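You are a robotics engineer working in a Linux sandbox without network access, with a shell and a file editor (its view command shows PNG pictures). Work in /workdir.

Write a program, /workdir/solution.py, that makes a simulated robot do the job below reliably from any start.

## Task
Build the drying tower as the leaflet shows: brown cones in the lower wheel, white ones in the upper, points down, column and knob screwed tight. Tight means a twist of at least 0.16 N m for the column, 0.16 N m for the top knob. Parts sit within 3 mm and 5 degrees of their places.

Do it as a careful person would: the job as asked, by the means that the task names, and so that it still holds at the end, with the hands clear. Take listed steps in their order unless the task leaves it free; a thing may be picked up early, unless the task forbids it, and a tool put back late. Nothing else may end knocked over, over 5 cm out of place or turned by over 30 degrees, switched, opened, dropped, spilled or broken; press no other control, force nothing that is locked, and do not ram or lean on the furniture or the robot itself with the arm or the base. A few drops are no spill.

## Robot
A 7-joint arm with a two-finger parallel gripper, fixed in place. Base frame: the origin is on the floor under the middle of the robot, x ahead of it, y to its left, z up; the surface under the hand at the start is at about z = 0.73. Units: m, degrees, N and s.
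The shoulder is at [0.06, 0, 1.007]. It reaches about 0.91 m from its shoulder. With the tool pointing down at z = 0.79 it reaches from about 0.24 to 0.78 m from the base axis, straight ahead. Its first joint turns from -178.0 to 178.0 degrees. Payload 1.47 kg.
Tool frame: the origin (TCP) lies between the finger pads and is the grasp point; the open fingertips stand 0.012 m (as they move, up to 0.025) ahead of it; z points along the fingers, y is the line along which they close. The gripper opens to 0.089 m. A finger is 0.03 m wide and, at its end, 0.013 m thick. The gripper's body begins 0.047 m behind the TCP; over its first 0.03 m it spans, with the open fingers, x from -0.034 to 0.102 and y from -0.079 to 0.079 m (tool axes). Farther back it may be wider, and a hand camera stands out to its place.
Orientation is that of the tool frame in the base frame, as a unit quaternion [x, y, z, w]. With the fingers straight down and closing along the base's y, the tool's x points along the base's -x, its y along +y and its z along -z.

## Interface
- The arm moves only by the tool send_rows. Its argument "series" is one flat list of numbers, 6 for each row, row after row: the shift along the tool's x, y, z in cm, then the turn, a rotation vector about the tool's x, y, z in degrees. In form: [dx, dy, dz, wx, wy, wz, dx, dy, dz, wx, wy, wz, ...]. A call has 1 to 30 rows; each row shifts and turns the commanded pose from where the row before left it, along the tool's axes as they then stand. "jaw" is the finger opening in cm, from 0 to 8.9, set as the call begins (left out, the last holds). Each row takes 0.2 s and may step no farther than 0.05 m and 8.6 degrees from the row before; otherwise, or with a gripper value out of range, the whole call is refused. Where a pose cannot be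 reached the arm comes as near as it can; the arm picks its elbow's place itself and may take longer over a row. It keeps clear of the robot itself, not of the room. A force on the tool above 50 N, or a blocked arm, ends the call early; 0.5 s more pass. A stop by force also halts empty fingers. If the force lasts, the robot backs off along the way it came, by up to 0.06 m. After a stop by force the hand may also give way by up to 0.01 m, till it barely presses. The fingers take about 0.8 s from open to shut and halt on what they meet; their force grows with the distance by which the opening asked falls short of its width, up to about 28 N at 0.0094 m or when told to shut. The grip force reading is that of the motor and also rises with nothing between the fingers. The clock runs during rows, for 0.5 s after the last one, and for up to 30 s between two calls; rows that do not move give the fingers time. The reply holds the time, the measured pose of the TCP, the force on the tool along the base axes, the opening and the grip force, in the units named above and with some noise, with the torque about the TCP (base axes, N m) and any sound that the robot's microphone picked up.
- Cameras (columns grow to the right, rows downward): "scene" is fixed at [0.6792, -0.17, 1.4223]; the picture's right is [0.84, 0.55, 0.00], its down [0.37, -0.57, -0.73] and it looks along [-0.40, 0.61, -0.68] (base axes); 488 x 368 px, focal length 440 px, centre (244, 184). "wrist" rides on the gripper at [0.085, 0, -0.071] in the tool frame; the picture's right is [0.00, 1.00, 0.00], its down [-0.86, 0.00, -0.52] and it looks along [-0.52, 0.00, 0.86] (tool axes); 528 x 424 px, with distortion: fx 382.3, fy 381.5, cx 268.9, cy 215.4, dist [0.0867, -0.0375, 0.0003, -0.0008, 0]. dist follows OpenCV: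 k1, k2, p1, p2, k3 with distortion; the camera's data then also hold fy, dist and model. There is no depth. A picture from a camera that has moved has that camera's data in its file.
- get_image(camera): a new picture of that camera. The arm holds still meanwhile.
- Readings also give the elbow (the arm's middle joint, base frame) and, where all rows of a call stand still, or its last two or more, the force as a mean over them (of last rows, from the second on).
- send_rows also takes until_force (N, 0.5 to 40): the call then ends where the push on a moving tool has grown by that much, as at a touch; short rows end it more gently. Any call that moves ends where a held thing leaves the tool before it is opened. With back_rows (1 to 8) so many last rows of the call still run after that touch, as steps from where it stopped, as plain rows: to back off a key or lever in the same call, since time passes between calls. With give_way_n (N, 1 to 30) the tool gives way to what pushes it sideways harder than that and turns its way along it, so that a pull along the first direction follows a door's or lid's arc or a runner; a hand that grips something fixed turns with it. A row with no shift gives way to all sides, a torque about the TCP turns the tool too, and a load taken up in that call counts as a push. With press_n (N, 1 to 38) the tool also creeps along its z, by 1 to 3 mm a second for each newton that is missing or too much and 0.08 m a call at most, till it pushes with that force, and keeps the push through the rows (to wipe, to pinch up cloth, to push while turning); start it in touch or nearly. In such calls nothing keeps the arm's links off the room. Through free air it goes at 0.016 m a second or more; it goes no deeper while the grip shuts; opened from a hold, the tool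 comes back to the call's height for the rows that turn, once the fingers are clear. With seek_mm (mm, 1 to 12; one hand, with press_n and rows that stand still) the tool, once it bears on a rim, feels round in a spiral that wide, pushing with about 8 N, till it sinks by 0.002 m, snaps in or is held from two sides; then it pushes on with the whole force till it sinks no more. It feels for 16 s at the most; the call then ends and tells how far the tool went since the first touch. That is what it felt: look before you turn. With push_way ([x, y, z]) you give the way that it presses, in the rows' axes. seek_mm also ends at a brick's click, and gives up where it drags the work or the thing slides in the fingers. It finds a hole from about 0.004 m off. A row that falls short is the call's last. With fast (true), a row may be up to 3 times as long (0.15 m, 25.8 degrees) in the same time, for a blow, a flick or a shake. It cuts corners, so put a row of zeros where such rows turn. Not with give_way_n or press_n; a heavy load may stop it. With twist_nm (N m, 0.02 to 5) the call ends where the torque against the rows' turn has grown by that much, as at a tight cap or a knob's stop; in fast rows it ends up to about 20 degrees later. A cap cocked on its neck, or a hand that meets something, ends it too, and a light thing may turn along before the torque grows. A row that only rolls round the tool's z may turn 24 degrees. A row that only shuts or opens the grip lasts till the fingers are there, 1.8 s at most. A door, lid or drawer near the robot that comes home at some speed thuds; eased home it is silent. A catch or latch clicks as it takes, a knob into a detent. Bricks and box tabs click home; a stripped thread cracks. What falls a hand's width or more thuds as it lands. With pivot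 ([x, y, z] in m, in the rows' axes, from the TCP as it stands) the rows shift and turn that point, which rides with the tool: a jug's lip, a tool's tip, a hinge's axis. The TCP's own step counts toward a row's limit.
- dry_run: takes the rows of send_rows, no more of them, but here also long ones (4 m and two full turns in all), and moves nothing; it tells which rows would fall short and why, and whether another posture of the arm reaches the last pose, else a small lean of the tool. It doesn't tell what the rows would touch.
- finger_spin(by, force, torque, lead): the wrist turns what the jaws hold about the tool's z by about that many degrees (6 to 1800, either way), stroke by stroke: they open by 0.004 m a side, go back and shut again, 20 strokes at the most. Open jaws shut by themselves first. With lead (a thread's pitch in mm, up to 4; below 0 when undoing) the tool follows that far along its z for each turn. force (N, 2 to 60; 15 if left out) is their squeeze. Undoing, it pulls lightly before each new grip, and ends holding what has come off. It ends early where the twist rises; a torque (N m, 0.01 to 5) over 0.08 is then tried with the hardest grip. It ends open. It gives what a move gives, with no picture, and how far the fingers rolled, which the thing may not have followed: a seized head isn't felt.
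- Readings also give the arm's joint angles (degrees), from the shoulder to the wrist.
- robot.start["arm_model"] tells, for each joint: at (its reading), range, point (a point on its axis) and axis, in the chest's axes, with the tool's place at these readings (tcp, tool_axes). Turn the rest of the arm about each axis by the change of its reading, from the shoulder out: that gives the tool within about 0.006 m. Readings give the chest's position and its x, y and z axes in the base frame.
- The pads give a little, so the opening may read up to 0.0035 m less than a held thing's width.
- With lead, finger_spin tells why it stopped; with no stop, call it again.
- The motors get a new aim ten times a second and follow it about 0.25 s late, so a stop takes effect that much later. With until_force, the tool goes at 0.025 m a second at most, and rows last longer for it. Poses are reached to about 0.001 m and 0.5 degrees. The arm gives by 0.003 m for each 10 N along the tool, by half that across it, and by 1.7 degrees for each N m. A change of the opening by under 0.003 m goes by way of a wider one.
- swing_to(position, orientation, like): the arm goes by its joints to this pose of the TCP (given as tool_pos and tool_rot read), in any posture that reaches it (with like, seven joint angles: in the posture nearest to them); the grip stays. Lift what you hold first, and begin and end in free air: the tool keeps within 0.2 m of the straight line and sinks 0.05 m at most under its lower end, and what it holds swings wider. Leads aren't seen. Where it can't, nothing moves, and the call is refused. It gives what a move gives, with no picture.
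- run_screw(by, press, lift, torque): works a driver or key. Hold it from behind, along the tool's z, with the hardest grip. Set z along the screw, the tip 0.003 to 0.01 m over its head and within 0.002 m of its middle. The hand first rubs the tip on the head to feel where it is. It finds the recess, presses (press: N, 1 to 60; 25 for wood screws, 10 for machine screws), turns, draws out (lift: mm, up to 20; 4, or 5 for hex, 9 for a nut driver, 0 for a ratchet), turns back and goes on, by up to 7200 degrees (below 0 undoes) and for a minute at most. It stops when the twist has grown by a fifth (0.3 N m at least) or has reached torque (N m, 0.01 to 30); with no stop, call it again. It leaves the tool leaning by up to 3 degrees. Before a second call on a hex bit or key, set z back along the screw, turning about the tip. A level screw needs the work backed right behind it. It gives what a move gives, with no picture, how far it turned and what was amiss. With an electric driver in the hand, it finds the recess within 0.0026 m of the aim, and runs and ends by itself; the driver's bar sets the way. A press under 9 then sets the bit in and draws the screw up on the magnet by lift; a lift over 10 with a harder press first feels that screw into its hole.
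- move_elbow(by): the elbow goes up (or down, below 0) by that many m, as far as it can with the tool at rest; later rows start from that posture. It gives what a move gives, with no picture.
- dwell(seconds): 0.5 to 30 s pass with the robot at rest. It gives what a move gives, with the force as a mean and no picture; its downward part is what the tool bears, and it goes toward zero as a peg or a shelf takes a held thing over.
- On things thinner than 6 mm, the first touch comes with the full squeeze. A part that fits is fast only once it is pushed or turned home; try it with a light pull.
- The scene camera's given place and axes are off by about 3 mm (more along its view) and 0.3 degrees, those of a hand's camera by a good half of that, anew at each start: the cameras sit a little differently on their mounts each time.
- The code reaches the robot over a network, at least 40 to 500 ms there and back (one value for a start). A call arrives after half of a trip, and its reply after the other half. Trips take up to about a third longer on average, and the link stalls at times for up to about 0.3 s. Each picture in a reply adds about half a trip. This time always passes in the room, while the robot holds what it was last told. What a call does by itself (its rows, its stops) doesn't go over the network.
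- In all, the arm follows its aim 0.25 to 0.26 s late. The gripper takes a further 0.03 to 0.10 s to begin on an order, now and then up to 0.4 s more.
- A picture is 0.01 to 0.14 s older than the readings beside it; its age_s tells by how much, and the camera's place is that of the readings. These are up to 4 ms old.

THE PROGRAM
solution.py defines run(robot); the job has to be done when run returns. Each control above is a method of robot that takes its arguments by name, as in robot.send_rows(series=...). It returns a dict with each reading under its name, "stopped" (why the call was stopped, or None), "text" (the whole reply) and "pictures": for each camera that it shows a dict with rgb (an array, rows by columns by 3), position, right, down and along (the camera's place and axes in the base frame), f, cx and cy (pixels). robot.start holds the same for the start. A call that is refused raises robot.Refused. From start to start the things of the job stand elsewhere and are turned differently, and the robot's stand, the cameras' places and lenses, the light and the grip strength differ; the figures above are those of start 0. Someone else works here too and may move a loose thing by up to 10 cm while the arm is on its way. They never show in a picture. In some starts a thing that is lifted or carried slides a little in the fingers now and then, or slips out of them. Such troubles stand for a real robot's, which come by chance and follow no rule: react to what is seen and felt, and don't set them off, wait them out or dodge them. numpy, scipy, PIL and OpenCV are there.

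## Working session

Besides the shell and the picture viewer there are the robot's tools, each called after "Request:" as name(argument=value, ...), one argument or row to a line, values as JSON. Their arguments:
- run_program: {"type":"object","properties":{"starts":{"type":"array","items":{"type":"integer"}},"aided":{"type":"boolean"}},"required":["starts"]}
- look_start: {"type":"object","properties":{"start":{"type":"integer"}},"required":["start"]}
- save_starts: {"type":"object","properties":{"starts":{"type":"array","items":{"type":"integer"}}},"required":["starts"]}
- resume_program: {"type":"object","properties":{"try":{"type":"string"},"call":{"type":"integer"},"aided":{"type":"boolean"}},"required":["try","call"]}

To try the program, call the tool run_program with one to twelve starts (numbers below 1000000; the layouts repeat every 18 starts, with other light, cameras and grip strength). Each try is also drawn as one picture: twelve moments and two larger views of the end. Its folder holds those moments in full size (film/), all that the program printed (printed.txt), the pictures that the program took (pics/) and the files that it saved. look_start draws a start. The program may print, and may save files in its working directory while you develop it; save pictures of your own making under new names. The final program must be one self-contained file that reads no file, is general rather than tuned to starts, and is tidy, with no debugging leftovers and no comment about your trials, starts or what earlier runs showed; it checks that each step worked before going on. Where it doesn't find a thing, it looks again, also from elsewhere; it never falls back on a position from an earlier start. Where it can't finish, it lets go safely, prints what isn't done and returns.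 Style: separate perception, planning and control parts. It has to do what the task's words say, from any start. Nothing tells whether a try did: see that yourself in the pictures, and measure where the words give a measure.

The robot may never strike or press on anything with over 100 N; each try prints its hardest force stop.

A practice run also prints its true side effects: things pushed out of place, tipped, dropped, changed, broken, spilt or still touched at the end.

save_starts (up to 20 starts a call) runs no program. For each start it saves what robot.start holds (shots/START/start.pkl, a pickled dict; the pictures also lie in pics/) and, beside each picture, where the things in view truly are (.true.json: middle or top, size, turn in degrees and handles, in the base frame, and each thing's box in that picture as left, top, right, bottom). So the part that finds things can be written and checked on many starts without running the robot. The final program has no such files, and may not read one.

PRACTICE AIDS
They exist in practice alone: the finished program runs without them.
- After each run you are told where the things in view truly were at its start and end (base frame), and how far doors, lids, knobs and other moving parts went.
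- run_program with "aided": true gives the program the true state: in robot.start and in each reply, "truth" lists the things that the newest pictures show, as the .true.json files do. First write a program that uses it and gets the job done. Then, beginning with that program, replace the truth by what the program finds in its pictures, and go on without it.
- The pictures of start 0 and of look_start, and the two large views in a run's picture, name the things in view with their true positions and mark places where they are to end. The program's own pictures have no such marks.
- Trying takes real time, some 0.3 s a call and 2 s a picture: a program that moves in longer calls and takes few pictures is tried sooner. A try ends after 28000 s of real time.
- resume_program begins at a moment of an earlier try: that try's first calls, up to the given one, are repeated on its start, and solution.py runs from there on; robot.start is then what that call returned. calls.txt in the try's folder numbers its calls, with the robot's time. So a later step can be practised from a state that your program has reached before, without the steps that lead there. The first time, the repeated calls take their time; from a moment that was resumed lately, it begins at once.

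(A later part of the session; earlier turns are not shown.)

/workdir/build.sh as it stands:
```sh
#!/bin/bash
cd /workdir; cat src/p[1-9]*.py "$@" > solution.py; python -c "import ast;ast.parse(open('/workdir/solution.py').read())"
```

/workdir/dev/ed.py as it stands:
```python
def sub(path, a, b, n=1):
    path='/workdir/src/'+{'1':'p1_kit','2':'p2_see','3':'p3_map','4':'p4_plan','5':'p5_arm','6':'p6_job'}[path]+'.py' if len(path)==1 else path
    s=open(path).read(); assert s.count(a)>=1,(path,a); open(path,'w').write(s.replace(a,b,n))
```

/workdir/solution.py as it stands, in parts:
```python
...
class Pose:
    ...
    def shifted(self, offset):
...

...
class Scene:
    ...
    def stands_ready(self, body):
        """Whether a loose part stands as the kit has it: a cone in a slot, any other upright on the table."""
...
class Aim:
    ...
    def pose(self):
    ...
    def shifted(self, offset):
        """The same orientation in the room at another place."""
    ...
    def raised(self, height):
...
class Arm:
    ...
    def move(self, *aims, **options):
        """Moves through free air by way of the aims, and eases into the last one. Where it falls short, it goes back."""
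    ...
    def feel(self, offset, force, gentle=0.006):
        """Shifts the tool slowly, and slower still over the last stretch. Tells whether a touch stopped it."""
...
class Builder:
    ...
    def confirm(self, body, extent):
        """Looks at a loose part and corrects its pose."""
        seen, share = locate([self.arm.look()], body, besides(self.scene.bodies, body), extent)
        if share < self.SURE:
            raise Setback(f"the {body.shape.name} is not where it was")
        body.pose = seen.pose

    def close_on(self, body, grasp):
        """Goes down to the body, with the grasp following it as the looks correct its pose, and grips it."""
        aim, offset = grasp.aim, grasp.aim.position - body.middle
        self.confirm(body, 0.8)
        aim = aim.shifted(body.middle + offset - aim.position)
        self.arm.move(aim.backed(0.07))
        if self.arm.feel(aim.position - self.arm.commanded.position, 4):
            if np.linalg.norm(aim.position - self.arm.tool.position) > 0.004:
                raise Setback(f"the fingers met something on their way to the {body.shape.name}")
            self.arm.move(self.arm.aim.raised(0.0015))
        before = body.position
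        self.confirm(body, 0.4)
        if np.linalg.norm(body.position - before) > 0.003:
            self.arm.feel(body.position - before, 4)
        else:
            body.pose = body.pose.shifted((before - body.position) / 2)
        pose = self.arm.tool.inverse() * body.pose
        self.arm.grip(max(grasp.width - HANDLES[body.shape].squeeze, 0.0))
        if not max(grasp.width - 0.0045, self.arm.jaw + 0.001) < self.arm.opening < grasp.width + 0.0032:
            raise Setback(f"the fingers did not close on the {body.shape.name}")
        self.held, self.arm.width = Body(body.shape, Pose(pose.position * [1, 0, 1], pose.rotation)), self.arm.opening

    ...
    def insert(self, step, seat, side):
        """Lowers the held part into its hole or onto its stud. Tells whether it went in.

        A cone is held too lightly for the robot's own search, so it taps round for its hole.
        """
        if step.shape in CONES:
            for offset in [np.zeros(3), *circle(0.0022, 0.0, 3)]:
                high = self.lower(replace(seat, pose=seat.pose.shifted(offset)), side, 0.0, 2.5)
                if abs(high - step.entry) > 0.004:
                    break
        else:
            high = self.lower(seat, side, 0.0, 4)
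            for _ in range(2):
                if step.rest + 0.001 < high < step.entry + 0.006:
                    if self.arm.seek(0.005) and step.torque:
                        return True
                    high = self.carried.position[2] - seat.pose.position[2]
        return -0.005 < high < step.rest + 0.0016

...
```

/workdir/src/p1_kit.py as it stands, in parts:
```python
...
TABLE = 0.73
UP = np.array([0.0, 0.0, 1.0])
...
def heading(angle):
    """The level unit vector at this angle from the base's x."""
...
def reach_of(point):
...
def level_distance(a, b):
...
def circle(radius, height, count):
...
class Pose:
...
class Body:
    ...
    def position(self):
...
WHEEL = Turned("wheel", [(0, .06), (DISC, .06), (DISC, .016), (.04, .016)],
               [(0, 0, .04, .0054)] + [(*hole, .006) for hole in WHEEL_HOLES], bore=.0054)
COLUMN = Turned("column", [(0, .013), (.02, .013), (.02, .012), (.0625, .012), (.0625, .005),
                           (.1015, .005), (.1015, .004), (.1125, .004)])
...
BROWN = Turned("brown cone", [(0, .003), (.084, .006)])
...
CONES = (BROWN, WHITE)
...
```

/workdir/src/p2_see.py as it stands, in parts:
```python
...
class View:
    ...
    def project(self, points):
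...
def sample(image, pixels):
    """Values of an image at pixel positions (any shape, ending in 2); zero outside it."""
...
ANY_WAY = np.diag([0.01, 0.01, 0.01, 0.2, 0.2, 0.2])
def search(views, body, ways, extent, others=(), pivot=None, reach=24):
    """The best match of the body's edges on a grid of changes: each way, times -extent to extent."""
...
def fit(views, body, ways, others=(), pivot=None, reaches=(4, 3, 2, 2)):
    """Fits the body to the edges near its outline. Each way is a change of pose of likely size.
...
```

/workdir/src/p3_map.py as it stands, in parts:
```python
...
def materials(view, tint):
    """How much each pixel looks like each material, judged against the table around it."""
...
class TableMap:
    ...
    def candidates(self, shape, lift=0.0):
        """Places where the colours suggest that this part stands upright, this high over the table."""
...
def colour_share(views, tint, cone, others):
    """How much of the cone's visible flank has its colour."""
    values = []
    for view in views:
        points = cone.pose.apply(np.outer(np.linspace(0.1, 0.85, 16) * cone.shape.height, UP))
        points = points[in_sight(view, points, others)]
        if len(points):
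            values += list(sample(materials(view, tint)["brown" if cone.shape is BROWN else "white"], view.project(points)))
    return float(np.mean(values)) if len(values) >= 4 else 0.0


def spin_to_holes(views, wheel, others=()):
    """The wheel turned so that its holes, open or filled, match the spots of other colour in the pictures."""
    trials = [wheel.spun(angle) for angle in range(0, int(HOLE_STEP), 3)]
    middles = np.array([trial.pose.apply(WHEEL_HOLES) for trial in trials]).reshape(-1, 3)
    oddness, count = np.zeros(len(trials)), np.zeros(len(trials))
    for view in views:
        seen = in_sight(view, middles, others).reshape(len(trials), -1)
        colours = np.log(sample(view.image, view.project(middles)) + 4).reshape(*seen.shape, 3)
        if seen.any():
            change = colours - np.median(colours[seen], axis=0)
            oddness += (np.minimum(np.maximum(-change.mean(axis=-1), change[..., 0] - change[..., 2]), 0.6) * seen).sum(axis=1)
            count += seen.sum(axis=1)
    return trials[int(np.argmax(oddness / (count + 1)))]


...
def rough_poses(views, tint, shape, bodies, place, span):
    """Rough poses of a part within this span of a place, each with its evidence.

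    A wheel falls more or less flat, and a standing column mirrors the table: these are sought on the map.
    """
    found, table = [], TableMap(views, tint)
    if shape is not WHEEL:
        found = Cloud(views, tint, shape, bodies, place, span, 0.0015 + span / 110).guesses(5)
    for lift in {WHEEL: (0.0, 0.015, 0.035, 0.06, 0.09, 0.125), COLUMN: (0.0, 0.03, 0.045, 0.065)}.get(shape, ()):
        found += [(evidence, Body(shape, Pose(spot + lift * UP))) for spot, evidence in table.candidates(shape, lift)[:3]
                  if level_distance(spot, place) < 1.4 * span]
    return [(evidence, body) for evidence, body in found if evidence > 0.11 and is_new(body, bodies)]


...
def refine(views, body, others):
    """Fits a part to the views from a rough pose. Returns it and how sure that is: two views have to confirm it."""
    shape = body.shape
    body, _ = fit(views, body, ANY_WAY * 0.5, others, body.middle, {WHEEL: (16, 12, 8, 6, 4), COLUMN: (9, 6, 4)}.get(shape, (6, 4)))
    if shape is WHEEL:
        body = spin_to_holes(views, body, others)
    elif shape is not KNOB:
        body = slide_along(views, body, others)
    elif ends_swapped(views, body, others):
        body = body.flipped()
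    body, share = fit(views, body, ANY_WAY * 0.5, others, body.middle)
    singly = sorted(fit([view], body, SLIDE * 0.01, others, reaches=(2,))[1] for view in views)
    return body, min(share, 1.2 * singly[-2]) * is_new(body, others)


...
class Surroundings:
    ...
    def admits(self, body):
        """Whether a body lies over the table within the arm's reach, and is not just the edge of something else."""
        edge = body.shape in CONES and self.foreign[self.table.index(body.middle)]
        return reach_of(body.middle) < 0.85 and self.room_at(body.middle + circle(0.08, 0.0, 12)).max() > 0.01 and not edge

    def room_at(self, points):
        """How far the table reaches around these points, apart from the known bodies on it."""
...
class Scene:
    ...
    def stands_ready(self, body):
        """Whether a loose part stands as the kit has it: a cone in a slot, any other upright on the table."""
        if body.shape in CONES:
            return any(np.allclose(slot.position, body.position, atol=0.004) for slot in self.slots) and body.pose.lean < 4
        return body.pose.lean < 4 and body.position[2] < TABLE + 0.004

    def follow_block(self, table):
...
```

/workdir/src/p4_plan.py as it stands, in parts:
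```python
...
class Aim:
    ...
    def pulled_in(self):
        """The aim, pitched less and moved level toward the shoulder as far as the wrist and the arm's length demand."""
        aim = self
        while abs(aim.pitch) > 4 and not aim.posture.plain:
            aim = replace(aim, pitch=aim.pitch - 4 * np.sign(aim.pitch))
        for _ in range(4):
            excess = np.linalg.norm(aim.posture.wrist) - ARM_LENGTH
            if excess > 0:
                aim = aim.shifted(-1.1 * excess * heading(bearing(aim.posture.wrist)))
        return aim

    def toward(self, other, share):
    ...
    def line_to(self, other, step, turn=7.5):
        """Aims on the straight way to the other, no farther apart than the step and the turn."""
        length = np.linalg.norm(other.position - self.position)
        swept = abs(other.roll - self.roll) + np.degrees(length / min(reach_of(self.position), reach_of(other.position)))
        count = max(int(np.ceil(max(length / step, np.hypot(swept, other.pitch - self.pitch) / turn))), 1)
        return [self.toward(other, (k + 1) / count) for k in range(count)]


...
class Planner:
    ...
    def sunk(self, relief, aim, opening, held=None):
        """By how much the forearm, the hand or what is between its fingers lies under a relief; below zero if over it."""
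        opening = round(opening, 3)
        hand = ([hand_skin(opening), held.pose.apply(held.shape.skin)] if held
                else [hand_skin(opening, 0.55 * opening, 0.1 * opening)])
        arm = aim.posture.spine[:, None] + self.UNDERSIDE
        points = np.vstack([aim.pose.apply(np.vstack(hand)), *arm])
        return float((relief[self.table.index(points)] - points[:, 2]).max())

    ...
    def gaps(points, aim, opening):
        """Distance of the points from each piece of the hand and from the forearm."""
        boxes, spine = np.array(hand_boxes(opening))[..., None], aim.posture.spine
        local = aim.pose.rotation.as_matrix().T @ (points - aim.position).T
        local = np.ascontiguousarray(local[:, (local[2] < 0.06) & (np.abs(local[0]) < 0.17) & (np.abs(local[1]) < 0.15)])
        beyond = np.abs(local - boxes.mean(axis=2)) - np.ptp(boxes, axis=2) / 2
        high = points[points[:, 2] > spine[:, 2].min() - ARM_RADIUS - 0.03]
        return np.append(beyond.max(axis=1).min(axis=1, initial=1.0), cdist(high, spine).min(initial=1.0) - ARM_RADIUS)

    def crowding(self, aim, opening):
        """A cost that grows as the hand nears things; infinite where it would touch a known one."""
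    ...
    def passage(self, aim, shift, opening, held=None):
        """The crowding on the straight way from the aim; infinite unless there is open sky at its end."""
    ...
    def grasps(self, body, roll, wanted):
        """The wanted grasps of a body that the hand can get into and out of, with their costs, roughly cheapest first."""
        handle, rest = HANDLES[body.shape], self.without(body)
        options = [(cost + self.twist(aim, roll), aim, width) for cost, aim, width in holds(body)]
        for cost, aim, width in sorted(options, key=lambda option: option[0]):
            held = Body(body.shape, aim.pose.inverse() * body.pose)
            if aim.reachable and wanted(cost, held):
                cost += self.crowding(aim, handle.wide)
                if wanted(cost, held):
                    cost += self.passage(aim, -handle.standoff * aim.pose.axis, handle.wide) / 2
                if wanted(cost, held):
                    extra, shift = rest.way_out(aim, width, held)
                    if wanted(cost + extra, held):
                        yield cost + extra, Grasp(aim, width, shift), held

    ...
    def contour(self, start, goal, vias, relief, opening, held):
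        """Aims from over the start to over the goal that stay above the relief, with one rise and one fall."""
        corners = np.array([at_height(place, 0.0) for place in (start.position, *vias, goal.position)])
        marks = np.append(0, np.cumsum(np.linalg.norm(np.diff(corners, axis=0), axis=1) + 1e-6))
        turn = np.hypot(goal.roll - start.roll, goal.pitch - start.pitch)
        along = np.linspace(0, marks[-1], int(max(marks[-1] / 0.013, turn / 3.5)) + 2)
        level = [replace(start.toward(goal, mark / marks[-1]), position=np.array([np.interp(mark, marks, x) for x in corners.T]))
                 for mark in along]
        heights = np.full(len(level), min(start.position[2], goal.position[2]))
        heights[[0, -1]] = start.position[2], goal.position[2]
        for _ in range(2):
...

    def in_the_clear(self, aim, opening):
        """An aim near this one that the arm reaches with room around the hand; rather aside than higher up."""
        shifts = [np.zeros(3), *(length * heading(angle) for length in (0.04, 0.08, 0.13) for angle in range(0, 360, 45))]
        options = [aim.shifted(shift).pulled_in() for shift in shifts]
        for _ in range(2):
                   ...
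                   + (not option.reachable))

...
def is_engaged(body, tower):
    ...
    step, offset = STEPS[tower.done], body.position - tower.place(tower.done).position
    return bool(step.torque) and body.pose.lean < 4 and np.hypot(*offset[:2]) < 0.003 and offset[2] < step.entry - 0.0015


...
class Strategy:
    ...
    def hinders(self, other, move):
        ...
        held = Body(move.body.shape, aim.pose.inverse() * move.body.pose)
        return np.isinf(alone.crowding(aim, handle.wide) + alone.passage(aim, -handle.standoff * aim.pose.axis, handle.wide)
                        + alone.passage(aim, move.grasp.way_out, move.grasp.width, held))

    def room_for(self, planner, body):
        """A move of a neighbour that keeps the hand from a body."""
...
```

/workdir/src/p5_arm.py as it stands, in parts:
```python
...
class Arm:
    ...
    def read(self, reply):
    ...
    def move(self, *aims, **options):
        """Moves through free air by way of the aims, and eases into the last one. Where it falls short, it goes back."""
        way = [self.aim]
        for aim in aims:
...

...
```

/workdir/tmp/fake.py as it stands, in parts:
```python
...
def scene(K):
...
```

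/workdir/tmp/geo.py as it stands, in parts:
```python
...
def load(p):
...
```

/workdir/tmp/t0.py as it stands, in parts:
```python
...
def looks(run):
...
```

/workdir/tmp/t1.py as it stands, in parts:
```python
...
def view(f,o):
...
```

```bash
cd /workdir && awk '/take brown/{c++} c>=2' runs/032_start70/dev.log | sed -n 1,75p | cut -c1-190
```

```text
#130 t=372.4 cpu=46 take brown cone(0.44@-22 z50) lean 0 r=0.445 roll=0 pitch=0 J=[10, -22, -5, 153, -2, 50, 2]
  locate brown cone share 0.86 moved [-1.9 -0.2  0. ] 0.0 err [-0.9  0.2  0. ] lean 0.0/0
  locate brown cone share 0.94 moved [-0.2  0.2  0. ] 0.0 err [-1.1  0.4  0. ] lean 0.0/0
#139 t=389.6 cpu=48 mount brown cone J=[-4, 4, -18, 132, 2, 44, -2]
  held brown cone at [-0.6  0.  90.5] same o=0.0115 err [-0.3  1.6 -1.2] lean 0.3/1
  tower share 0.74 moved [0. 0. 0.] [0.1 0. ] err [-0.5  1.   0. ] lean 0.0/0 yaw 0.1
  lowered high=-1.1 r=0.295 roll=-60 pitch=-0 off [ 0.4 -0.   0. ]
  tower share 0.76 moved [0. 0. 0.] [-0.  0.] err [-0.5  1.   0. ] lean 0.0/0 yaw 0.1
  seated brown cone share 0.97 dz 0.4 lean 0.8 err [-0.7  2.   0. ] lean 0.0/0
#147 t=404.3 cpu=50 take brown cone(0.43@-18 z50) lean 0 r=0.430 roll=0 pitch=0 J=[-2, -29, -1, 158, -1, 51, 61]
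  locate brown cone share 0.84 moved [-1.8 -0.1  0. ] 0.0 err [-1.5  0.2  0. ] lean 0.0/0
  locate brown cone share 0.91 moved [-0.2 -0.2  0. ] 0.0 err [-1.7  0.   0. ] lean 0.0/0
#156 t=421.7 cpu=51 mount brown cone J=[-2, 2, -16, 135, 1, 44, 0]
  held brown cone at [ 0. -0. 90.] same o=0.0116 err [-1.  -1.6  0.4] lean 0.2/0
  tower share 0.82 moved [0. 0. 0.] [0.4 0. ] err [-0.5  1.   0. ] lean 0.0/0 yaw 0.5
  lowered high=19.2 r=0.293 roll=60 pitch=-0 off [ 0.7 -1.   0. ]
  lowered high=20.0 r=0.295 roll=60 pitch=-0 off [-0.2 -0.7  0. ]
  lowered high=19.8 r=0.292 roll=60 pitch=-0 off [ 0.2 -0.9  0. ]
  lowered high=20.0 r=0.292 roll=60 pitch=-0 off [-0.4 -1.1  0. ]
  held brown cone at [ 0. -0. 90.] same o=0.0116 err [-0.4 -0.7 -0.2] lean 0.3/0
  tower share 0.84 moved [0. 0. 0.] [2.4 0. ] err [0.5 1.  0. ] lean 0.0/0 yaw -0.1
  lowered high=-4.1 r=0.291 roll=60 pitch=-0 off [ 0.3 -0.6  0. ]
  tower share 0.79 moved [0. 0. 0.] [-0.3  0. ] err [0.5 1.  0. ] lean 0.0/0 yaw 0.5
  seated brown cone share 0.88 dz 0.2 lean 0.4 err [0.1 0.4 0. ] lean 0.0/0
#177 t=454.1 cpu=55 take brown cone(0.42@-13 z50) lean 0 r=0.423 roll=-15 pitch=-30 J=[21, -30, -8, 159, -5, 51, -56]
  locate brown cone share 0.87 moved [-2.3  0.5  0. ] 0.0 err [-1.7  0.8  0. ] lean 0.0/0
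  locate brown cone share 0.92 moved [-1.1  0.4  0. ] 0.0 err [-2.9  1.2  0. ] lean 0.0/0
#186 t=474.4 cpu=57 mount brown cone J=[-2, 22, -16, 106, 11, 83, 5]
  held brown cone at [43.7 -0.  84.1] MOVED [ 0.7 -0.  -0.5] turn [0.  0.6 0. ] o=0.0116 err [-1.5  1.8 -1.3] lean 0.7/0
  tower share 0.56 moved [0. 0. 0.] [-0.3  0. ] err [0.5 1.  0. ] lean 0.0/0 yaw 0.2
  lowered high=-0.8 r=0.246 roll=-49 pitch=-31 off [-0.3 -0.1  0. ]
  tower share 0.72 moved [0. 0. 0.] [1.3 0. ] err [-0.5  1.   0. ] lean 0.0/0 yaw -0.5
  seated brown cone share 0.91 dz 0.4 lean 0.7 err [-0.8  1.2  0. ] lean 0.0/0
#195 t=490.6 cpu=61 take brown cone(0.41@-8 z50) lean 0 r=0.416 roll=0 pitch=-40 J=[-3, -13, -17, 145, 13, 74, 28]
  locate brown cone share 0.81 moved [-2.4  0.1  0. ] 0.0 err [-2.5  0.4  0. ] lean 0.0/0
  locate brown cone share 0.63 moved [-7.6  0.1  0. ] 0.0 err [-10.1   0.6   0. ] lean 0.0/0
#205 t=511.6 cpu=63 mount brown cone J=[1, 28, -10, 98, 3, 94, -3]
  held brown cone at [55.  -0.  75.8] same o=0.011 err [-3.5 -9.1 -3.5] lean 0.1/0
  tower share 0.65 moved [0. 0. 0.] [0.2 0. ] err [-0.5  1.   0. ] lean 0.0/0 yaw -0.4
  lowered high=16.8 r=0.242 roll=59 pitch=-40 off [ 0.  -0.5  0. ]
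  held brown cone at [55.  -0.  75.8] same o=0.011 err [-1.9 -8.8 -3.7] lean 0.1/1
  tower share 0.64 moved [0. 0. 0.] [-0.  0.] err [-0.5  1.   0. ] lean 0.0/0 yaw -0.4
  lowered high=16.6 r=0.242 roll=59 pitch=-40 off [ 0.3 -0.6  0. ]
  held brown cone at [55.  -0.  75.8] same o=0.011 err [-2.7 -8.3 -4. ] lean 0.1/2
  tower share 0.64 moved [0. 0. 0.] [0. 0.] err [-0.5  1.   0. ] lean 0.0/0 yaw -0.4
  lowered high=16.6 r=0.242 roll=59 pitch=-40 off [ 0.4 -0.3  0. ]
#228 !!! SETBACK the brown cone does not go into its place
#228 t=548.4 cpu=68 recover  J=[23, -12, 10, 147, -22, 78, -27]
#228 t=548.4 cpu=68 set_down 5 seats lean 0 J=[23, -12, 10, 147, -22, 78, -27]
  held brown cone at [55.  -0.  75.8] same o=0.011 err [-7.8  2.7 -4.3] lean 0.1/2
  lowered high=17.5 r=0.451 roll=0 pitch=-40 off [-0.1 -0.8  0. ]
  held brown cone at [55.  -0.  75.8] same o=0.011 err [-7.   3.  -4.3] lean 0.1/3
  lowered high=17.6 r=0.451 roll=0 pitch=-40 off [-0.1 -0.3  0. ]
  held brown cone at [55.  -0.  75.8] same o=0.011 err [-6.2  3.2 -4.4] lean 0.1/4
  lowered high=17.4 r=0.451 roll=0 pitch=-40 off [ 0.2 -0.7  0. ]
#247 !!! SETBACK the brown cone cannot be put down
#247 t=575.7 cpu=69 lay_down  J=[-12, 37, -14, 84, 6, 100, -5]
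    #250 send_rows p=[0.503, -0.3757, 0.8996] F=[-0.1, 0.8, 0.6] o=0.0084 J=[-22, 26, -22, 95, 11, 60, -7] ['heard: thud', 'stopped in row 12: the held thing left the tool; the commanded pos
#250 !!! SETBACK the part slipped in the fingers
#250 t=584.0 cpu=72 recover  J=[-22, 26, -22, 95, 11, 60, -7]
#251 t=585.2 cpu=72 survey    J=[-22, 26, -22, 95, 11, 60, -7]
  surveyed True 4 carry(0.45@-17 z0) wheel(0.44@37 z0) knob(0.53@-4 z0) foot(0.28@5 z0) missing ['brown cone']
  hints cpu=91 brown cone(0.52@-40 z38) lean 179
#261 t=598.9 cpu=91 look_for brown cone(0.52@-40 z38) lean 179 J=[-38, -13, -1, 105, 0, 57, 0]
  fallen brown cone(0.48@-40 z5) lean 88 share 0.93 err [-0.2  0.2 -0.5] lean 87.9/88
#276 t=644.6 cpu=105 take brown cone(0.48@-40 z5) lean 88 r=0.505 roll=-0 pitch=-40 J=[-4, 15, -40, 115, 12, 53, 125]
  locate brown cone share 0.89 moved [-0.6  0.5  0. ] 0.0 err [-0.8  0.7 -0.5] lean 87.9/88
  locate brown cone share 0.96 moved [-2.   1.3  0. ] 0.0 err [-2.7  1.9 -0.5] lean 87.9/88
#286 t=676.3 cpu=105 mount brown cone J=[-19, 61, -38, 66, 26, 104, -15]
  held brown cone at [-32.    0.   62.8] same o=0.0098 err [-0.4  0.3 -3. ] lean 0.2/0
  tower share 0.61 moved [0. 0. 0.] [-0.1  0. ] err [-0.5  1.   0. ] lean 0.0/0 yaw -0.2
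  lowered high=-2.6 r=0.244 roll=-106 pitch=48 off [-0.  0.  0.]
  tower share 0.67 moved [0. 0. 0.] [-0.5  0. ] err [-0.5  1.   0. ] lean 0.0/0 yaw 0.3
  seated brown cone share 0.60 dz -1.5 lean 1.3 err [0.4 0.7 0. ] lean 0.0/0
#299 t=706.1 cpu=114 take wheel(0.44@37 z20) lean 0 r=0.440 roll=-15 pitch=0 J=[17, 0, 33, 145, -30, 77, 158]
```

```bash
cd /workdir && cat > tmp/s1.py <<'E'
import re,glob,sys,numpy as np
np.set_printoptions(precision=2,suppress=True,linewidth=200)
V=lambda s:np.array([float(x) for x in s.split()])
rows=[]
for f in sorted(sum([glob.glob(f'/workdir/runs/{r}_*/dev.log') for r in sys.argv[1:]],[])):
    L=open(f).read().split('\n'); R=[]
    for i,l in enumerate(L):
        m=re.search(r'take \w+ cone\(([\d.]+)@(-?\d+) z50\) lean 0 r=[\d.]+ roll=(-?\d+) pitch=(-?\d+)',l)
        if not m or not all(k in x for k,x in zip(('locate','locate','mount','held','tower','lowered'),L[i+1:i+7])) or 'err' not in L[i+4] or 'err' not in L[i+1] or 'err' not in L[i+2]: continue
        side=np.radians(int(m[2])+int(m[3])); h=np.array([np.cos(side),np.sin(side),0])
        m1,e1=[V(x) for x in re.findall(r'\[([^]]*)\]',L[i+1])[:2]]; m2,e2=[V(x) for x in re.findall(r'\[([^]]*)\]',L[i+2])[:2]]
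        eh=V(re.search(r'err \[([^]]*)\]',L[i+4])[1]); et=V(re.search(r'err \[([^]]*)\]',L[i+5])[1])
        lo=re.search(r'high=(-?[\d.]+) r=([\d.]+) roll=(-?\d+)',L[i+6]); az=float(re.search(r'foot\([\d.]+@(-?\d+)',open(f).read())[1])
        s2=np.radians(az+int(lo[3])); h2=np.array([np.cos(s2),np.sin(s2),0]); y2=np.array([-h2[1],h2[0],0])
        R.append([int(m[4]),(e1-m1)@h,e1@h,e2@h,m1@h,m2@h,(eh-et)@h2,(eh-et)@y2,eh[2],float(lo[1])>12,eh@h2])
    R=np.array(R)
    if len(R): print(f.split('/')[3],len(R),'mean',R[R[:,0]==0].mean(0)[1:],'sd',R[R[:,0]==0].std(0)[[1,2,3,6,7]]); rows.append(R)
R=np.vstack(rows); S=R[R[:,0]==0]
print('cols prior look1 look2 m1 m2 relx rely ez miss heldx'); print('mean',S.mean(0)[1:]); print('sd',S.std(0)[1:])
A=np.c_[np.ones(len(S)),S[:,4],S[:,5]]
for c in (6,10):
    k=np.linalg.lstsq(A,S[:,c],rcond=None)[0]; print(k,(S[:,c]-A@k).std())
print(R[R[:,0]!=0])
E
python tmp/s1.py 029 031 032
```

```text
029_start36 10 mean [ 0.21 -0.09 -0.47 -0.3  -0.39 -0.28  0.62 -0.05  0.   -0.1 ] sd [0.35 0.53 0.47 0.6  0.28]
029_start39 10 mean [-0.37 -0.76 -1.25 -0.39 -0.5  -0.37 -0.24  0.04  0.   -0.68] sd [0.32 0.34 0.39 0.56 0.43]
029_start40 10 mean [ 0.18 -1.3  -2.26 -1.48 -0.99 -1.11 -0.1   0.12  0.   -1.73] sd [0.47 0.53 0.34 0.77 0.64]
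029_start42 10 mean [-0.26 -0.67 -1.05 -0.4  -0.41 -0.53  0.17  0.05  0.   -0.64] sd [0.5  0.56 0.56 0.45 0.26]
029_start50 9 mean [-0.52 -0.39 -1.62  0.13 -1.23 -0.83 -0.53 -0.04  0.11 -1.57] sd [0.24 1.5  0.62 1.7  0.75]
029_start53 10 mean [ 0.52 -0.01 -0.27 -0.53 -0.22 -0.28  0.33  0.11  0.   -0.17] sd [0.26 0.46 0.41 0.62 0.21]
031_start44 10 mean [-0.02 -0.44 -0.87 -0.42 -0.42 -0.42 -0.2   0.03  0.   -0.58] sd [0.26 0.47 0.48 0.61 0.35]
031_start45 10 mean [-0.77 -0.68 -1.23  0.1  -0.57 -0.04 -0.29  0.22  0.   -0.81] sd [0.28 0.4  0.5  0.49 0.51]
031_start46 10 mean [ 0.66  0.22 -0.23 -0.44 -0.43 -0.51 -0.28  0.3   0.   -0.32] sd [0.37 0.54 0.4  0.72 0.63]
031_start47 10 mean [ 0.46  0.37 -0.07 -0.09 -0.44 -0.79 -0.    0.06  0.   -0.08] sd [0.4  0.57 0.44 0.55 0.5 ]
031_start48 11 mean [-0.92 -0.45 -1.41  0.47 -0.96 -0.9  -0.82  0.25  0.18 -0.97] sd [0.58 0.9  0.61 0.91 0.46]
031_start49 10 mean [-0.89 -1.28 -1.54 -0.39 -0.26 -1.09 -0.52  0.02  0.   -1.46] sd [0.3  0.36 0.36 0.57 0.41]
031_start51 9 mean [ 0.26 -0.31 -0.76 -0.58 -0.47 -0.28  0.42 -0.5   0.   -0.1 ] sd [0.43 0.63 0.86 0.56 0.51]
032_start54 10 mean [ 0.23 -0.24 -0.54 -0.47 -0.29 -0.44  0.45 -0.07  0.   -0.37] sd [0.28 0.65 0.32 0.43 0.34]
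032_start55 10 mean [ 0.05 -1.07 -1.58 -1.12 -0.52 -0.7  -0.25  0.2   0.   -1.46] sd [0.49 0.51 0.44 0.53 0.57]
032_start56 10 mean [-1.14 -1.28 -1.82 -0.14 -0.56 -0.05 -0.37  0.42  0.   -1.28] sd [0.39 0.33 0.47 0.42 0.9 ]
032_start57 10 mean [-0.73 -0.96 -1.74 -0.23 -0.79 -0.66 -0.05  0.15  0.1  -0.98] sd [0.57 0.38 0.63 0.9  0.57]
032_start58 10 mean [ 0.33 -0.43 -0.78 -0.76 -0.34 -0.54 -0.2   0.32  0.   -0.3 ] sd [0.29 0.39 0.47 0.61 0.43]
032_start59 10 mean [ 0.96 -0.2  -0.85 -1.16 -0.65 -0.27  0.1  -0.02  0.   -0.59] sd [0.45 0.46 0.42 0.57 0.4 ]
032_start60 10 mean [ 0.18 -0.37 -0.88 -0.55 -0.5  -0.94 -0.56  0.07  0.1  -0.84] sd [0.51 0.42 0.41 0.64 0.63]
032_start61 10 mean [ 0.83  0.15 -0.37 -0.68 -0.49 -0.39  0.17  0.    0.   -0.11] sd [0.2  0.37 0.42 0.66 0.66]
032_start66 10 mean [-0.36 -0.26 -1.14  0.1  -0.88 -0.39  0.38 -0.1   0.   -0.84] sd [0.4  1.52 0.42 1.02 0.57]
032_start68 10 mean [-0.7  -0.96 -1.6  -0.25 -0.67 -0.46 -0.04 -0.09  0.   -1.04] sd [0.51 0.45 0.39 0.71 0.61]
032_start70 10 mean [-0.21 -1.15 -1.5  -0.94 -0.34 -1.03 -0.11  0.1   0.12 -1.43] sd [0.5  0.45 0.35 0.63 0.51]
032_start71 9 mean [ 0.98  0.25  0.07 -0.73 -0.18 -0.09 -0.17  0.1   0.    0.25] sd [0.32 0.41 0.35 0.8  0.42]
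cols prior look1 look2 m1 m2 relx rely ez miss heldx
mean [-0.05 -0.49 -1.03 -0.45 -0.54 -0.54 -0.09  0.07  0.02 -0.73]
sd [0.73 0.8  0.76 0.71 0.6  0.79 0.63 0.47 0.15 0.76]
[-0.28  0.3   0.23] 0.7684460085668071
[-0.28  0.44  0.45] 0.7213528042766468
[[-10.     0.17  -1.16  -0.87  -1.34   0.3   -0.15   0.59   0.1    0.    -0.45]
 [-30.     0.39  -1.88  -3.12  -2.27  -1.16  -1.99  -0.81  -1.3    0.    -2.33]
 [-40.    -0.14  -2.53 -10.09  -2.39  -7.54 -10.39  -1.73  -3.5    1.    -9.71]]
```

```bash
cd /workdir && python - <<'E'
exec(open('/workdir/dev/ed.py').read())
sub('6','''        """Looks at a loose part and corrects its pose."""
''','''        """Looks at a loose part and corrects its pose. Returns its place."""
''')
sub('6','''        body.pose = seen.pose

''','''        body.pose = seen.pose
        return seen.position

''')
sub('6','''        self.confirm(body, 0.8)
        aim = aim.shifted''','''        steady, expected = self.scene.stands_ready(body), body.position
        first = self.confirm(body, 0.8)
        aim = aim.shifted''')
sub('6','''        before = body.position
        self.confirm(body, 0.4)
        if np.linalg.norm(body.position - before) > 0.003:
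            self.arm.feel(body.position - before, 4)
        else:
            body.pose = body.pose.shifted((before - body.position) / 2)
''','''        place = self.confirm(body, 0.4)
        if steady:
            place = np.median([expected, first, place], axis=0)
        elif np.linalg.norm(place - first) < 0.003:
            place = (first + place) / 2
        if np.linalg.norm(place - first) > 0.003:
            self.arm.feel(place - first, 4)
        body.pose = replace(body.pose, position=place)
''')
sub('6','''                if abs(high - step.entry) > 0.004:
                    break
''','''                if abs(high - step.entry) > 0.004:
                    break
                self.arm.move(self.arm.aim.raised(0.005))
''')
E
./build.sh; awk 'length>120{print FILENAME":"FNR": "length}' src/*.py
python - <<'E'
import ast,re,collections
src=open('/workdir/solution.py').read(); t=ast.parse(src)
defs=[n.name for n in ast.walk(t) if isinstance(n,(ast.FunctionDef,ast.ClassDef))]
defs+=[x.id for n in ast.walk(t) if isinstance(n,ast.Assign) for tt in n.targets for x in ast.walk(tt) if isinstance(x,ast.Name) and x.id.isupper()]
defs+=[x.attr for x in ast.walk(t) if isinstance(x,ast.Attribute) and isinstance(x.ctx,ast.Store)]
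defs+=[(a.asname or a.name) for n in ast.walk(t) if isinstance(n,(ast.Import,ast.ImportFrom)) for a in n.names]
used=collections.Counter([x.id for x in ast.walk(t) if isinstance(x,ast.Name) and isinstance(x.ctx,ast.Load)]+[x.attr for x in ast.walk(t) if isinstance(x,ast.Attribute) and isinstance(x.ctx,ast.Load)])
print('unused',{d for d in defs if not used[d] and not d.startswith('__')})
for f in ast.walk(t):
    if isinstance(f,ast.FunctionDef):
        st={x.id for x in ast.walk(f) if isinstance(x,ast.Name) and isinstance(x.ctx,ast.Store)}|{a.arg for a in f.args.args}
        ld={x.id for x in ast.walk(f) if isinstance(x,ast.Name) and isinstance(x.ctx,ast.Load)}
        u=st-ld-{'_','self'}
        if u: print(f.name,u)
E
```

```text
src/p3_map.py:175: 124
src/p3_map.py:189: 127
src/p3_map.py:436: 121
src/p3_map.py:459: 132
src/p3_map.py:525: 123
src/p3_map.py:575: 123
src/p4_plan.py:127: 121
src/p4_plan.py:250: 122
src/p4_plan.py:263: 121
src/p4_plan.py:318: 122
src/p4_plan.py:379: 129
src/p4_plan.py:392: 122
src/p4_plan.py:446: 121
src/p4_plan.py:491: 124
src/p5_arm.py:67: 121
unused {'run'}
edges {'eye'}
```

```bash
cd /workdir && cat > dev/verify.py <<'E'
"""Final state of each try of a run against the places, from the newest truth that any look recorded."""
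import glob,pickle,sys,numpy as np
for d in sorted(glob.glob(f'/workdir/runs/{sys.argv[1]}_*')):
    try: L=pickle.load(open(d+'/looks.pkl','rb'))
    except Exception: continue
    K={}
    for l in L[-5:]:
        for t in l['truth'] or []:
            T=K.setdefault(t['name'],[]); T[:]=[x for x in T if np.linalg.norm(np.subtract(x['centre'],t['centre']))>.012]+[t]
    if 'tower foot' not in K: print(d,'no foot'); continue
    f=np.array(K['tower foot'][0]['centre']); s=''
    for n,r in (('cone wheel',0),('column',0),('top knob',0),('brown cone',.046),('white cone',.046)):
        T=K.get(n,[])
        if T: s+=f" | {n[:6]} {len(T)} off {max(abs(np.hypot(*(t['centre']-f)[:2])-r) for t in T)*1e3:.1f} z {sorted({t['centre'][2] for t in T})} tilt {max(t['tilt'] for t in T)}"
    print(d.split('/')[-1][4:],s)
E
python dev/verify.py 032 | cut -c1-250; grep -h finger_spin runs/032_start5[4-6]/dev.log | cut -c1-330
```

```text
start54  | cone w 2 off 0.0 z [0.77, 0.872] tilt 0 | column 1 off 0.0 z [0.847] tilt 0 | top kn 1 off 0.0 z [0.904] tilt 0 | brown  5 off 0.9 z [0.795] tilt 0 | white  5 off 0.5 z [0.897] tilt 0
start55  | cone w 2 off 1.0 z [0.77, 0.872] tilt 0 | column 1 off 0.0 z [0.847] tilt 0 | top kn 1 off 0.0 z [0.904] tilt 0 | brown  5 off 1.3 z [0.795] tilt 0 | white  5 off 0.8 z [0.897] tilt 0
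start56  | cone w 2 off 1.0 z [0.77, 0.872] tilt 0 | column 1 off 0.0 z [0.847] tilt 0 | top kn 1 off 0.0 z [0.904] tilt 0 | brown  5 off 0.3 z [0.795] tilt 0 | white  5 off 0.7 z [0.897] tilt 0
start57  | cone w 2 off 1.0 z [0.77, 0.872] tilt 0 | column 1 off 0.0 z [0.847] tilt 0 | top kn 1 off 0.0 z [0.904] tilt 0 | brown  5 off 0.8 z [0.795] tilt 0 | white  5 off 0.7 z [0.897] tilt 0
start58  | cone w 2 off 0.0 z [0.77, 0.872] tilt 0 | column 1 off 0.0 z [0.847] tilt 0 | top kn 1 off 0.0 z [0.904] tilt 0 | brown  5 off 0.9 z [0.795] tilt 0 | white  5 off 1.0 z [0.897] tilt 0
start59  | cone w 2 off 1.0 z [0.77, 0.872] tilt 0 | column 1 off 0.0 z [0.847] tilt 0 | top kn 1 off 0.0 z [0.904] tilt 0 | brown  5 off 1.2 z [0.795] tilt 0 | white  5 off 1.6 z [0.897] tilt 0
start60  | cone w 2 off 1.0 z [0.77, 0.872] tilt 0 | column 1 off 0.0 z [0.847] tilt 0 | top kn 1 off 0.0 z [0.904] tilt 0 | brown  5 off 1.4 z [0.795] tilt 0 | white  5 off 0.5 z [0.897] tilt 0
start61  | cone w 2 off 0.0 z [0.77, 0.872] tilt 0 | column 1 off 0.0 z [0.847] tilt 0 | top kn 1 off 0.0 z [0.904] tilt 0 | brown  5 off 0.9 z [0.795] tilt 0 | white  5 off 0.7 z [0.897] tilt 0
start66  | cone w 2 off 1.0 z [0.77, 0.872] tilt 0 | column 1 off 0.0 z [0.847] tilt 0 | top kn 1 off 0.0 z [0.904] tilt 0 | brown  5 off 1.3 z [0.795] tilt 0 | white  5 off 0.7 z [0.897] tilt 0
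start68  | cone w 2 off 1.0 z [0.77, 0.872] tilt 0 | column 1 off 0.0 z [0.847] tilt 0 | top kn 1 off 0.0 z [0.904] tilt 0 | brown  5 off 0.9 z [0.795] tilt 0 | white  5 off 0.7 z [0.897] tilt 0
start70  | cone w 2 off 1.0 z [0.77, 0.872] tilt 0 | column 1 off 0.0 z [0.847] tilt 0 | top kn 1 off 0.0 z [0.904] tilt 0 | brown  5 off 1.3 z [0.795] tilt 0 | white  5 off 1.8 z [0.897] tilt 0
start71  | cone w 2 off 1.0 z [0.77, 0.872] tilt 0 | column 1 off 0.0 z [0.847] tilt 0 | top kn 1 off 0.0 z [0.904] tilt 0 | brown  5 off 1.2 z [0.795] tilt 0 | white  5 off 1.1 z [0.897] tilt 0
    #56 finger_spin p=[0.254, 0.3503, 0.8638] F=[0.3, 0.2, 0.8] o=0.0379 J=[28, -5, 33, 140, 5, 44, 147] ['fingers rolled: 1050.0', 'strokes: 7']
    #61 finger_spin p=[0.2541, 0.3503, 0.8627] F=[0.0, 0.3, 0.5] o=0.0378 J=[34, -4, 27, 140, 3, 44, -13] ['fingers rolled: 393.0', 'strokes: 5', 'stopped: the twist at the wrist rose to the torque asked for']
    #252 finger_spin p=[0.254, 0.3504, 0.9284] F=[0.5, 0.7, 0.7] o=0.0444 J=[24, -13, 35, 134, 9, 56, 152] ['fingers rolled: 1060.0', 'strokes: 7']
    #256 finger_spin p=[0.2541, 0.3498, 0.9246] F=[-0.1, 0.6, 0.2] o=0.0448 J=[14, -14, 45, 135, 12, 57, 170] ['fingers rolled: 1080.0', 'strokes: 7']
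    #261 finger_spin p=[0.2535, 0.3497, 0.9245] F=[-0.4, 0.5, 0.3] o=0.0445 J=[33, -12, 27, 136, 6, 55, 11] ['fingers rolled: 11.0', 'strokes: 2', 'stopped: the twist at the wrist rose to the torque asked for']
    #52 finger_spin p=[0.4222, 0.3961, 0.8642] F=[0.0, -0.1, 0.0] o=0.038 J=[52, 20, -5, 109, 2, 52, 158] ['fingers rolled: 1060.0', 'strokes: 7']
    #56 finger_spin p=[0.4215, 0.3966, 0.8635] F=[-0.7, -0.1, -1.3] o=0.0379 J=[26, 21, 24, 110, -11, 52, -23] ['fingers rolled: 368.0', 'strokes: 5', 'stopped: the twist at the wrist rose to the torque asked for']
    #221 finger_spin p=[0.4221, 0.3971, 0.9291] F=[0.4, 0.2, -0.3] o=0.0442 J=[45, 15, 3, 104, 0, 61, 161] ['fingers rolled: 1060.0', 'strokes: 7']
    #225 finger_spin p=[0.4217, 0.3965, 0.9253] F=[-1.0, 0.1, 0.0] o=0.045 J=[43, 15, 5, 105, -1, 60, 151] ['fingers rolled: 1050.0', 'strokes: 7']
    #230 finger_spin p=[0.4212, 0.3952, 0.926] F=[0.7, 0.0, 0.4] o=0.0446 J=[26, 16, 24, 106, -7, 60, -13] ['fingers rolled: 31.0', 'strokes: 2', 'stopped: the twist at the wrist rose to the torque asked for']
    #84 finger_spin p=[0.3384, 0.4878, 0.864] F=[0.1, 0.2, -0.7] o=0.0382 J=[95, 30, -40, 102, 23, 57, 175] ['fingers rolled: 1090.0', 'strokes: 7']
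    #88 finger_spin p=[0.3385, 0.4874, 0.8626] F=[0.8, -0.6, -0.4] o=0.0382 J=[74, 24, -16, 103, 8, 53, 112] ['fingers rolled: 322.0', 'strokes: 4', 'stopped: the twist at the wrist rose to the torque asked for']
    #251 finger_spin p=[0.3383, 0.4877, 0.9296] F=[-0.7, -0.1, 0.6] o=0.0444 J=[59, 19, 1, 98, 0, 63, 160] ['fingers rolled: 1060.0', 'strokes: 7']
    #256 finger_spin p=[0.3384, 0.4876, 0.9262] F=[0.4, 0.4, 0.3] o=0.0444 J=[57, 20, 4, 98, 0, 62, 161] ['fingers rolled: 1060.0', 'strokes: 7']
    #261 finger_spin p=[0.3378, 0.4875, 0.9264] F=[-0.2, 1.3, -0.7] o=0.0449 J=[42, 20, 21, 99, -8, 62, 35] ['fingers rolled: 21.0', 'strokes: 2', 'stopped: the twist at the wrist rose to the torque asked for']
```

```bash
cd /workdir && python - <<'E'
exec(open('/workdir/dev/ed.py').read())
sub('3','''            values += list(sample(materials(view, tint)["brown" if cone.shape is BROWN else "white"], view.project(points)))
''','''            colour = materials(view, tint)["brown" if cone.shape is BROWN else "white"]
            values += list(sample(colour, view.project(points)))
''')
sub('3','''            oddness += (np.minimum(np.maximum(-change.mean(axis=-1), change[..., 0] - change[..., 2]), 0.6) * seen).sum(axis=1)
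''','''            darker, warmer = -change.mean(axis=-1), change[..., 0] - change[..., 2]
            oddness += (np.minimum(np.maximum(darker, warmer), 0.6) * seen).sum(axis=1)
''')
sub('3','''        found += [(evidence, Body(shape, Pose(spot + lift * UP))) for spot, evidence in table.candidates(shape, lift)[:3]
                  if level_distance(spot, place) < 1.4 * span]
''','''        found += [(evidence, Body(shape, Pose(spot + lift * UP)))
                  for spot, evidence in table.candidates(shape, lift)[:3] if level_distance(spot, place) < 1.4 * span]
''')
sub('3','''    body, _ = fit(views, body, ANY_WAY * 0.5, others, body.middle, {WHEEL: (16, 12, 8, 6, 4), COLUMN: (9, 6, 4)}.get(shape, (6, 4)))
''','''    reaches = {WHEEL: (16, 12, 8, 6, 4), COLUMN: (9, 6, 4)}.get(shape, (6, 4))
    body, _ = fit(views, body, ANY_WAY * 0.5, others, body.middle, reaches)
''')
sub('3','''        return reach_of(body.middle) < 0.85 and self.room_at(body.middle + circle(0.08, 0.0, 12)).max() > 0.01 and not edge
''','''        over_table = self.room_at(body.middle + circle(0.08, 0.0, 12)).max() > 0.01
        return reach_of(body.middle) < 0.85 and over_table and not edge
''')
sub('3','''        if body.shape in CONES:
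            return any(np.allclose(slot.position, body.position, atol=0.004) for slot in self.slots) and body.pose.lean < 4
        return body.pose.lean < 4 and body.position[2] < TABLE + 0.004
''','''        in_slot = any(np.allclose(slot.position, body.position, atol=0.004) for slot in self.slots)
        return body.pose.lean < 4 and (in_slot if body.shape in CONES else body.position[2] < TABLE + 0.004)
''')
sub('4','''        swept = abs(other.roll - self.roll) + np.degrees(length / min(reach_of(self.position), reach_of(other.position)))
''','''        nearest = min(reach_of(self.position), reach_of(other.position))
        swept = abs(other.roll - self.roll) + np.degrees(length / nearest)
''')
sub('4','''"""By how much the forearm, the hand or what is between its fingers lies under a relief; below zero if over it."""''','''"""How far the forearm, the hand or what is between its fingers lies under a relief; below zero if over it."""''')
sub('4','''        local = np.ascontiguousarray(local[:, (local[2] < 0.06) & (np.abs(local[0]) < 0.17) & (np.abs(local[1]) < 0.15)])
''','''        near = (local[2] < 0.06) & (np.abs(local[0]) < 0.17) & (np.abs(local[1]) < 0.15)
        local = np.ascontiguousarray(local[:, near])
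''')
sub('4','''"""The wanted grasps of a body that the hand can get into and out of, with their costs, roughly cheapest first."""''','''"""The wanted grasps of a body that the hand can get into and out of, with their costs; the plainest first."""''')
sub('4','''        level = [replace(start.toward(goal, mark / marks[-1]), position=np.array([np.interp(mark, marks, x) for x in corners.T]))
                 for mark in along]
''','''        places = np.column_stack([np.interp(along, marks, x) for x in corners.T])
        level = [replace(start.toward(goal, mark / marks[-1]), position=place) for mark, place in zip(along, places)]
''')
sub('4','''        shifts = [np.zeros(3), *(length * heading(angle) for length in (0.04, 0.08, 0.13) for angle in range(0, 360, 45))]
''','''        shifts = np.vstack([np.zeros(3), *(circle(length, 0.0, 8) for length in (0.04, 0.08, 0.13))])
''')
sub('4','''    return bool(step.torque) and body.pose.lean < 4 and np.hypot(*offset[:2]) < 0.003 and offset[2] < step.entry - 0.0015
''','''    centred = body.pose.lean < 4 and np.hypot(*offset[:2]) < 0.003
    return bool(step.torque) and centred and offset[2] < step.entry - 0.0015
''')
sub('4','''        return np.isinf(alone.crowding(aim, handle.wide) + alone.passage(aim, -handle.standoff * aim.pose.axis, handle.wide)
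                        + alone.passage(aim, move.grasp.way_out, move.grasp.width, held))
''','''        return np.isinf(alone.crowding(aim, handle.wide)
                        + alone.passage(aim, -handle.standoff * aim.pose.axis, handle.wide)
                        + alone.passage(aim, move.grasp.way_out, move.grasp.width, held))
''')
sub('5','''"""Moves through free air by way of the aims, and eases into the last one. Where it falls short, it goes back."""''','''"""Moves through free air by way of the aims, easing into the last one. If it falls short, it goes back."""''')
sub('6','''        for _ in range(4):
            tight =''','''        for _ in range(5):
            tight =''')
E
awk 'length>120{print FILENAME":"FNR": "length}' src/*.py; ./build.sh; cat dev/drops.py
```

```text
def sabotage(B):
    import random
    rng = random.Random(int(abs(B.middle) * 1000) + int(SPY.start['pictures']['wrist']['rgb'].sum()) % 1000 + SEED)
    count = [0]; travel = Builder.travel; per = collections.Counter()
    def travel2(s, goal, opening=None):
        if not s.held or count[0] >= MAXDROPS or per[s.scene.tower.done] >= 1 or rng.random() > CHANCE[s.held.shape.name] or level_distance(goal.position, s.arm.tool.position) < 0.03:
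            return travel(s, goal, opening)
        count[0] += 1; per[s.scene.tower.done] += 1
        legs = s.planner.route(s.arm.aim, goal, s.arm.opening, s.held)
        way = [s.arm.aim] + [a for leg in legs for a in leg]
        way = [b for a, c in zip(way, way[1:]) for b in a.line_to(c, 0.036, 8.0) if np.linalg.norm(c.position - a.position) > 1e-4]
        k = rng.randrange(0, len(way))
        s.arm.send([a.pose for a in way[:k]] or [s.arm.commanded])
        log(f'  DROP {brief(s.carried)} at row {k}/{len(way)} tower {level_distance(s.carried.middle, s.scene.tower.position):.3f}')
        s.arm.width = None
        if rng.random() < KEEP: raise Setback('deliberate half slip')
        s.arm.jaw = HANDLES[s.held.shape].wide
        s.arm.send([a.pose for a in (way[k:k + 1] * 2)], jaw=HANDLES[s.held.shape].wide * 100)
        s.arm.call('dwell', s.arm.commanded, seconds=1.5)
        raise Setback('deliberate drop')
    Builder.travel = travel2
SEED, MAXDROPS, KEEP = 1, 4, .15
CHANCE = {'wheel': .3, 'column': .6, 'knob': .7, 'brown cone': .3, 'white cone': .4}
```

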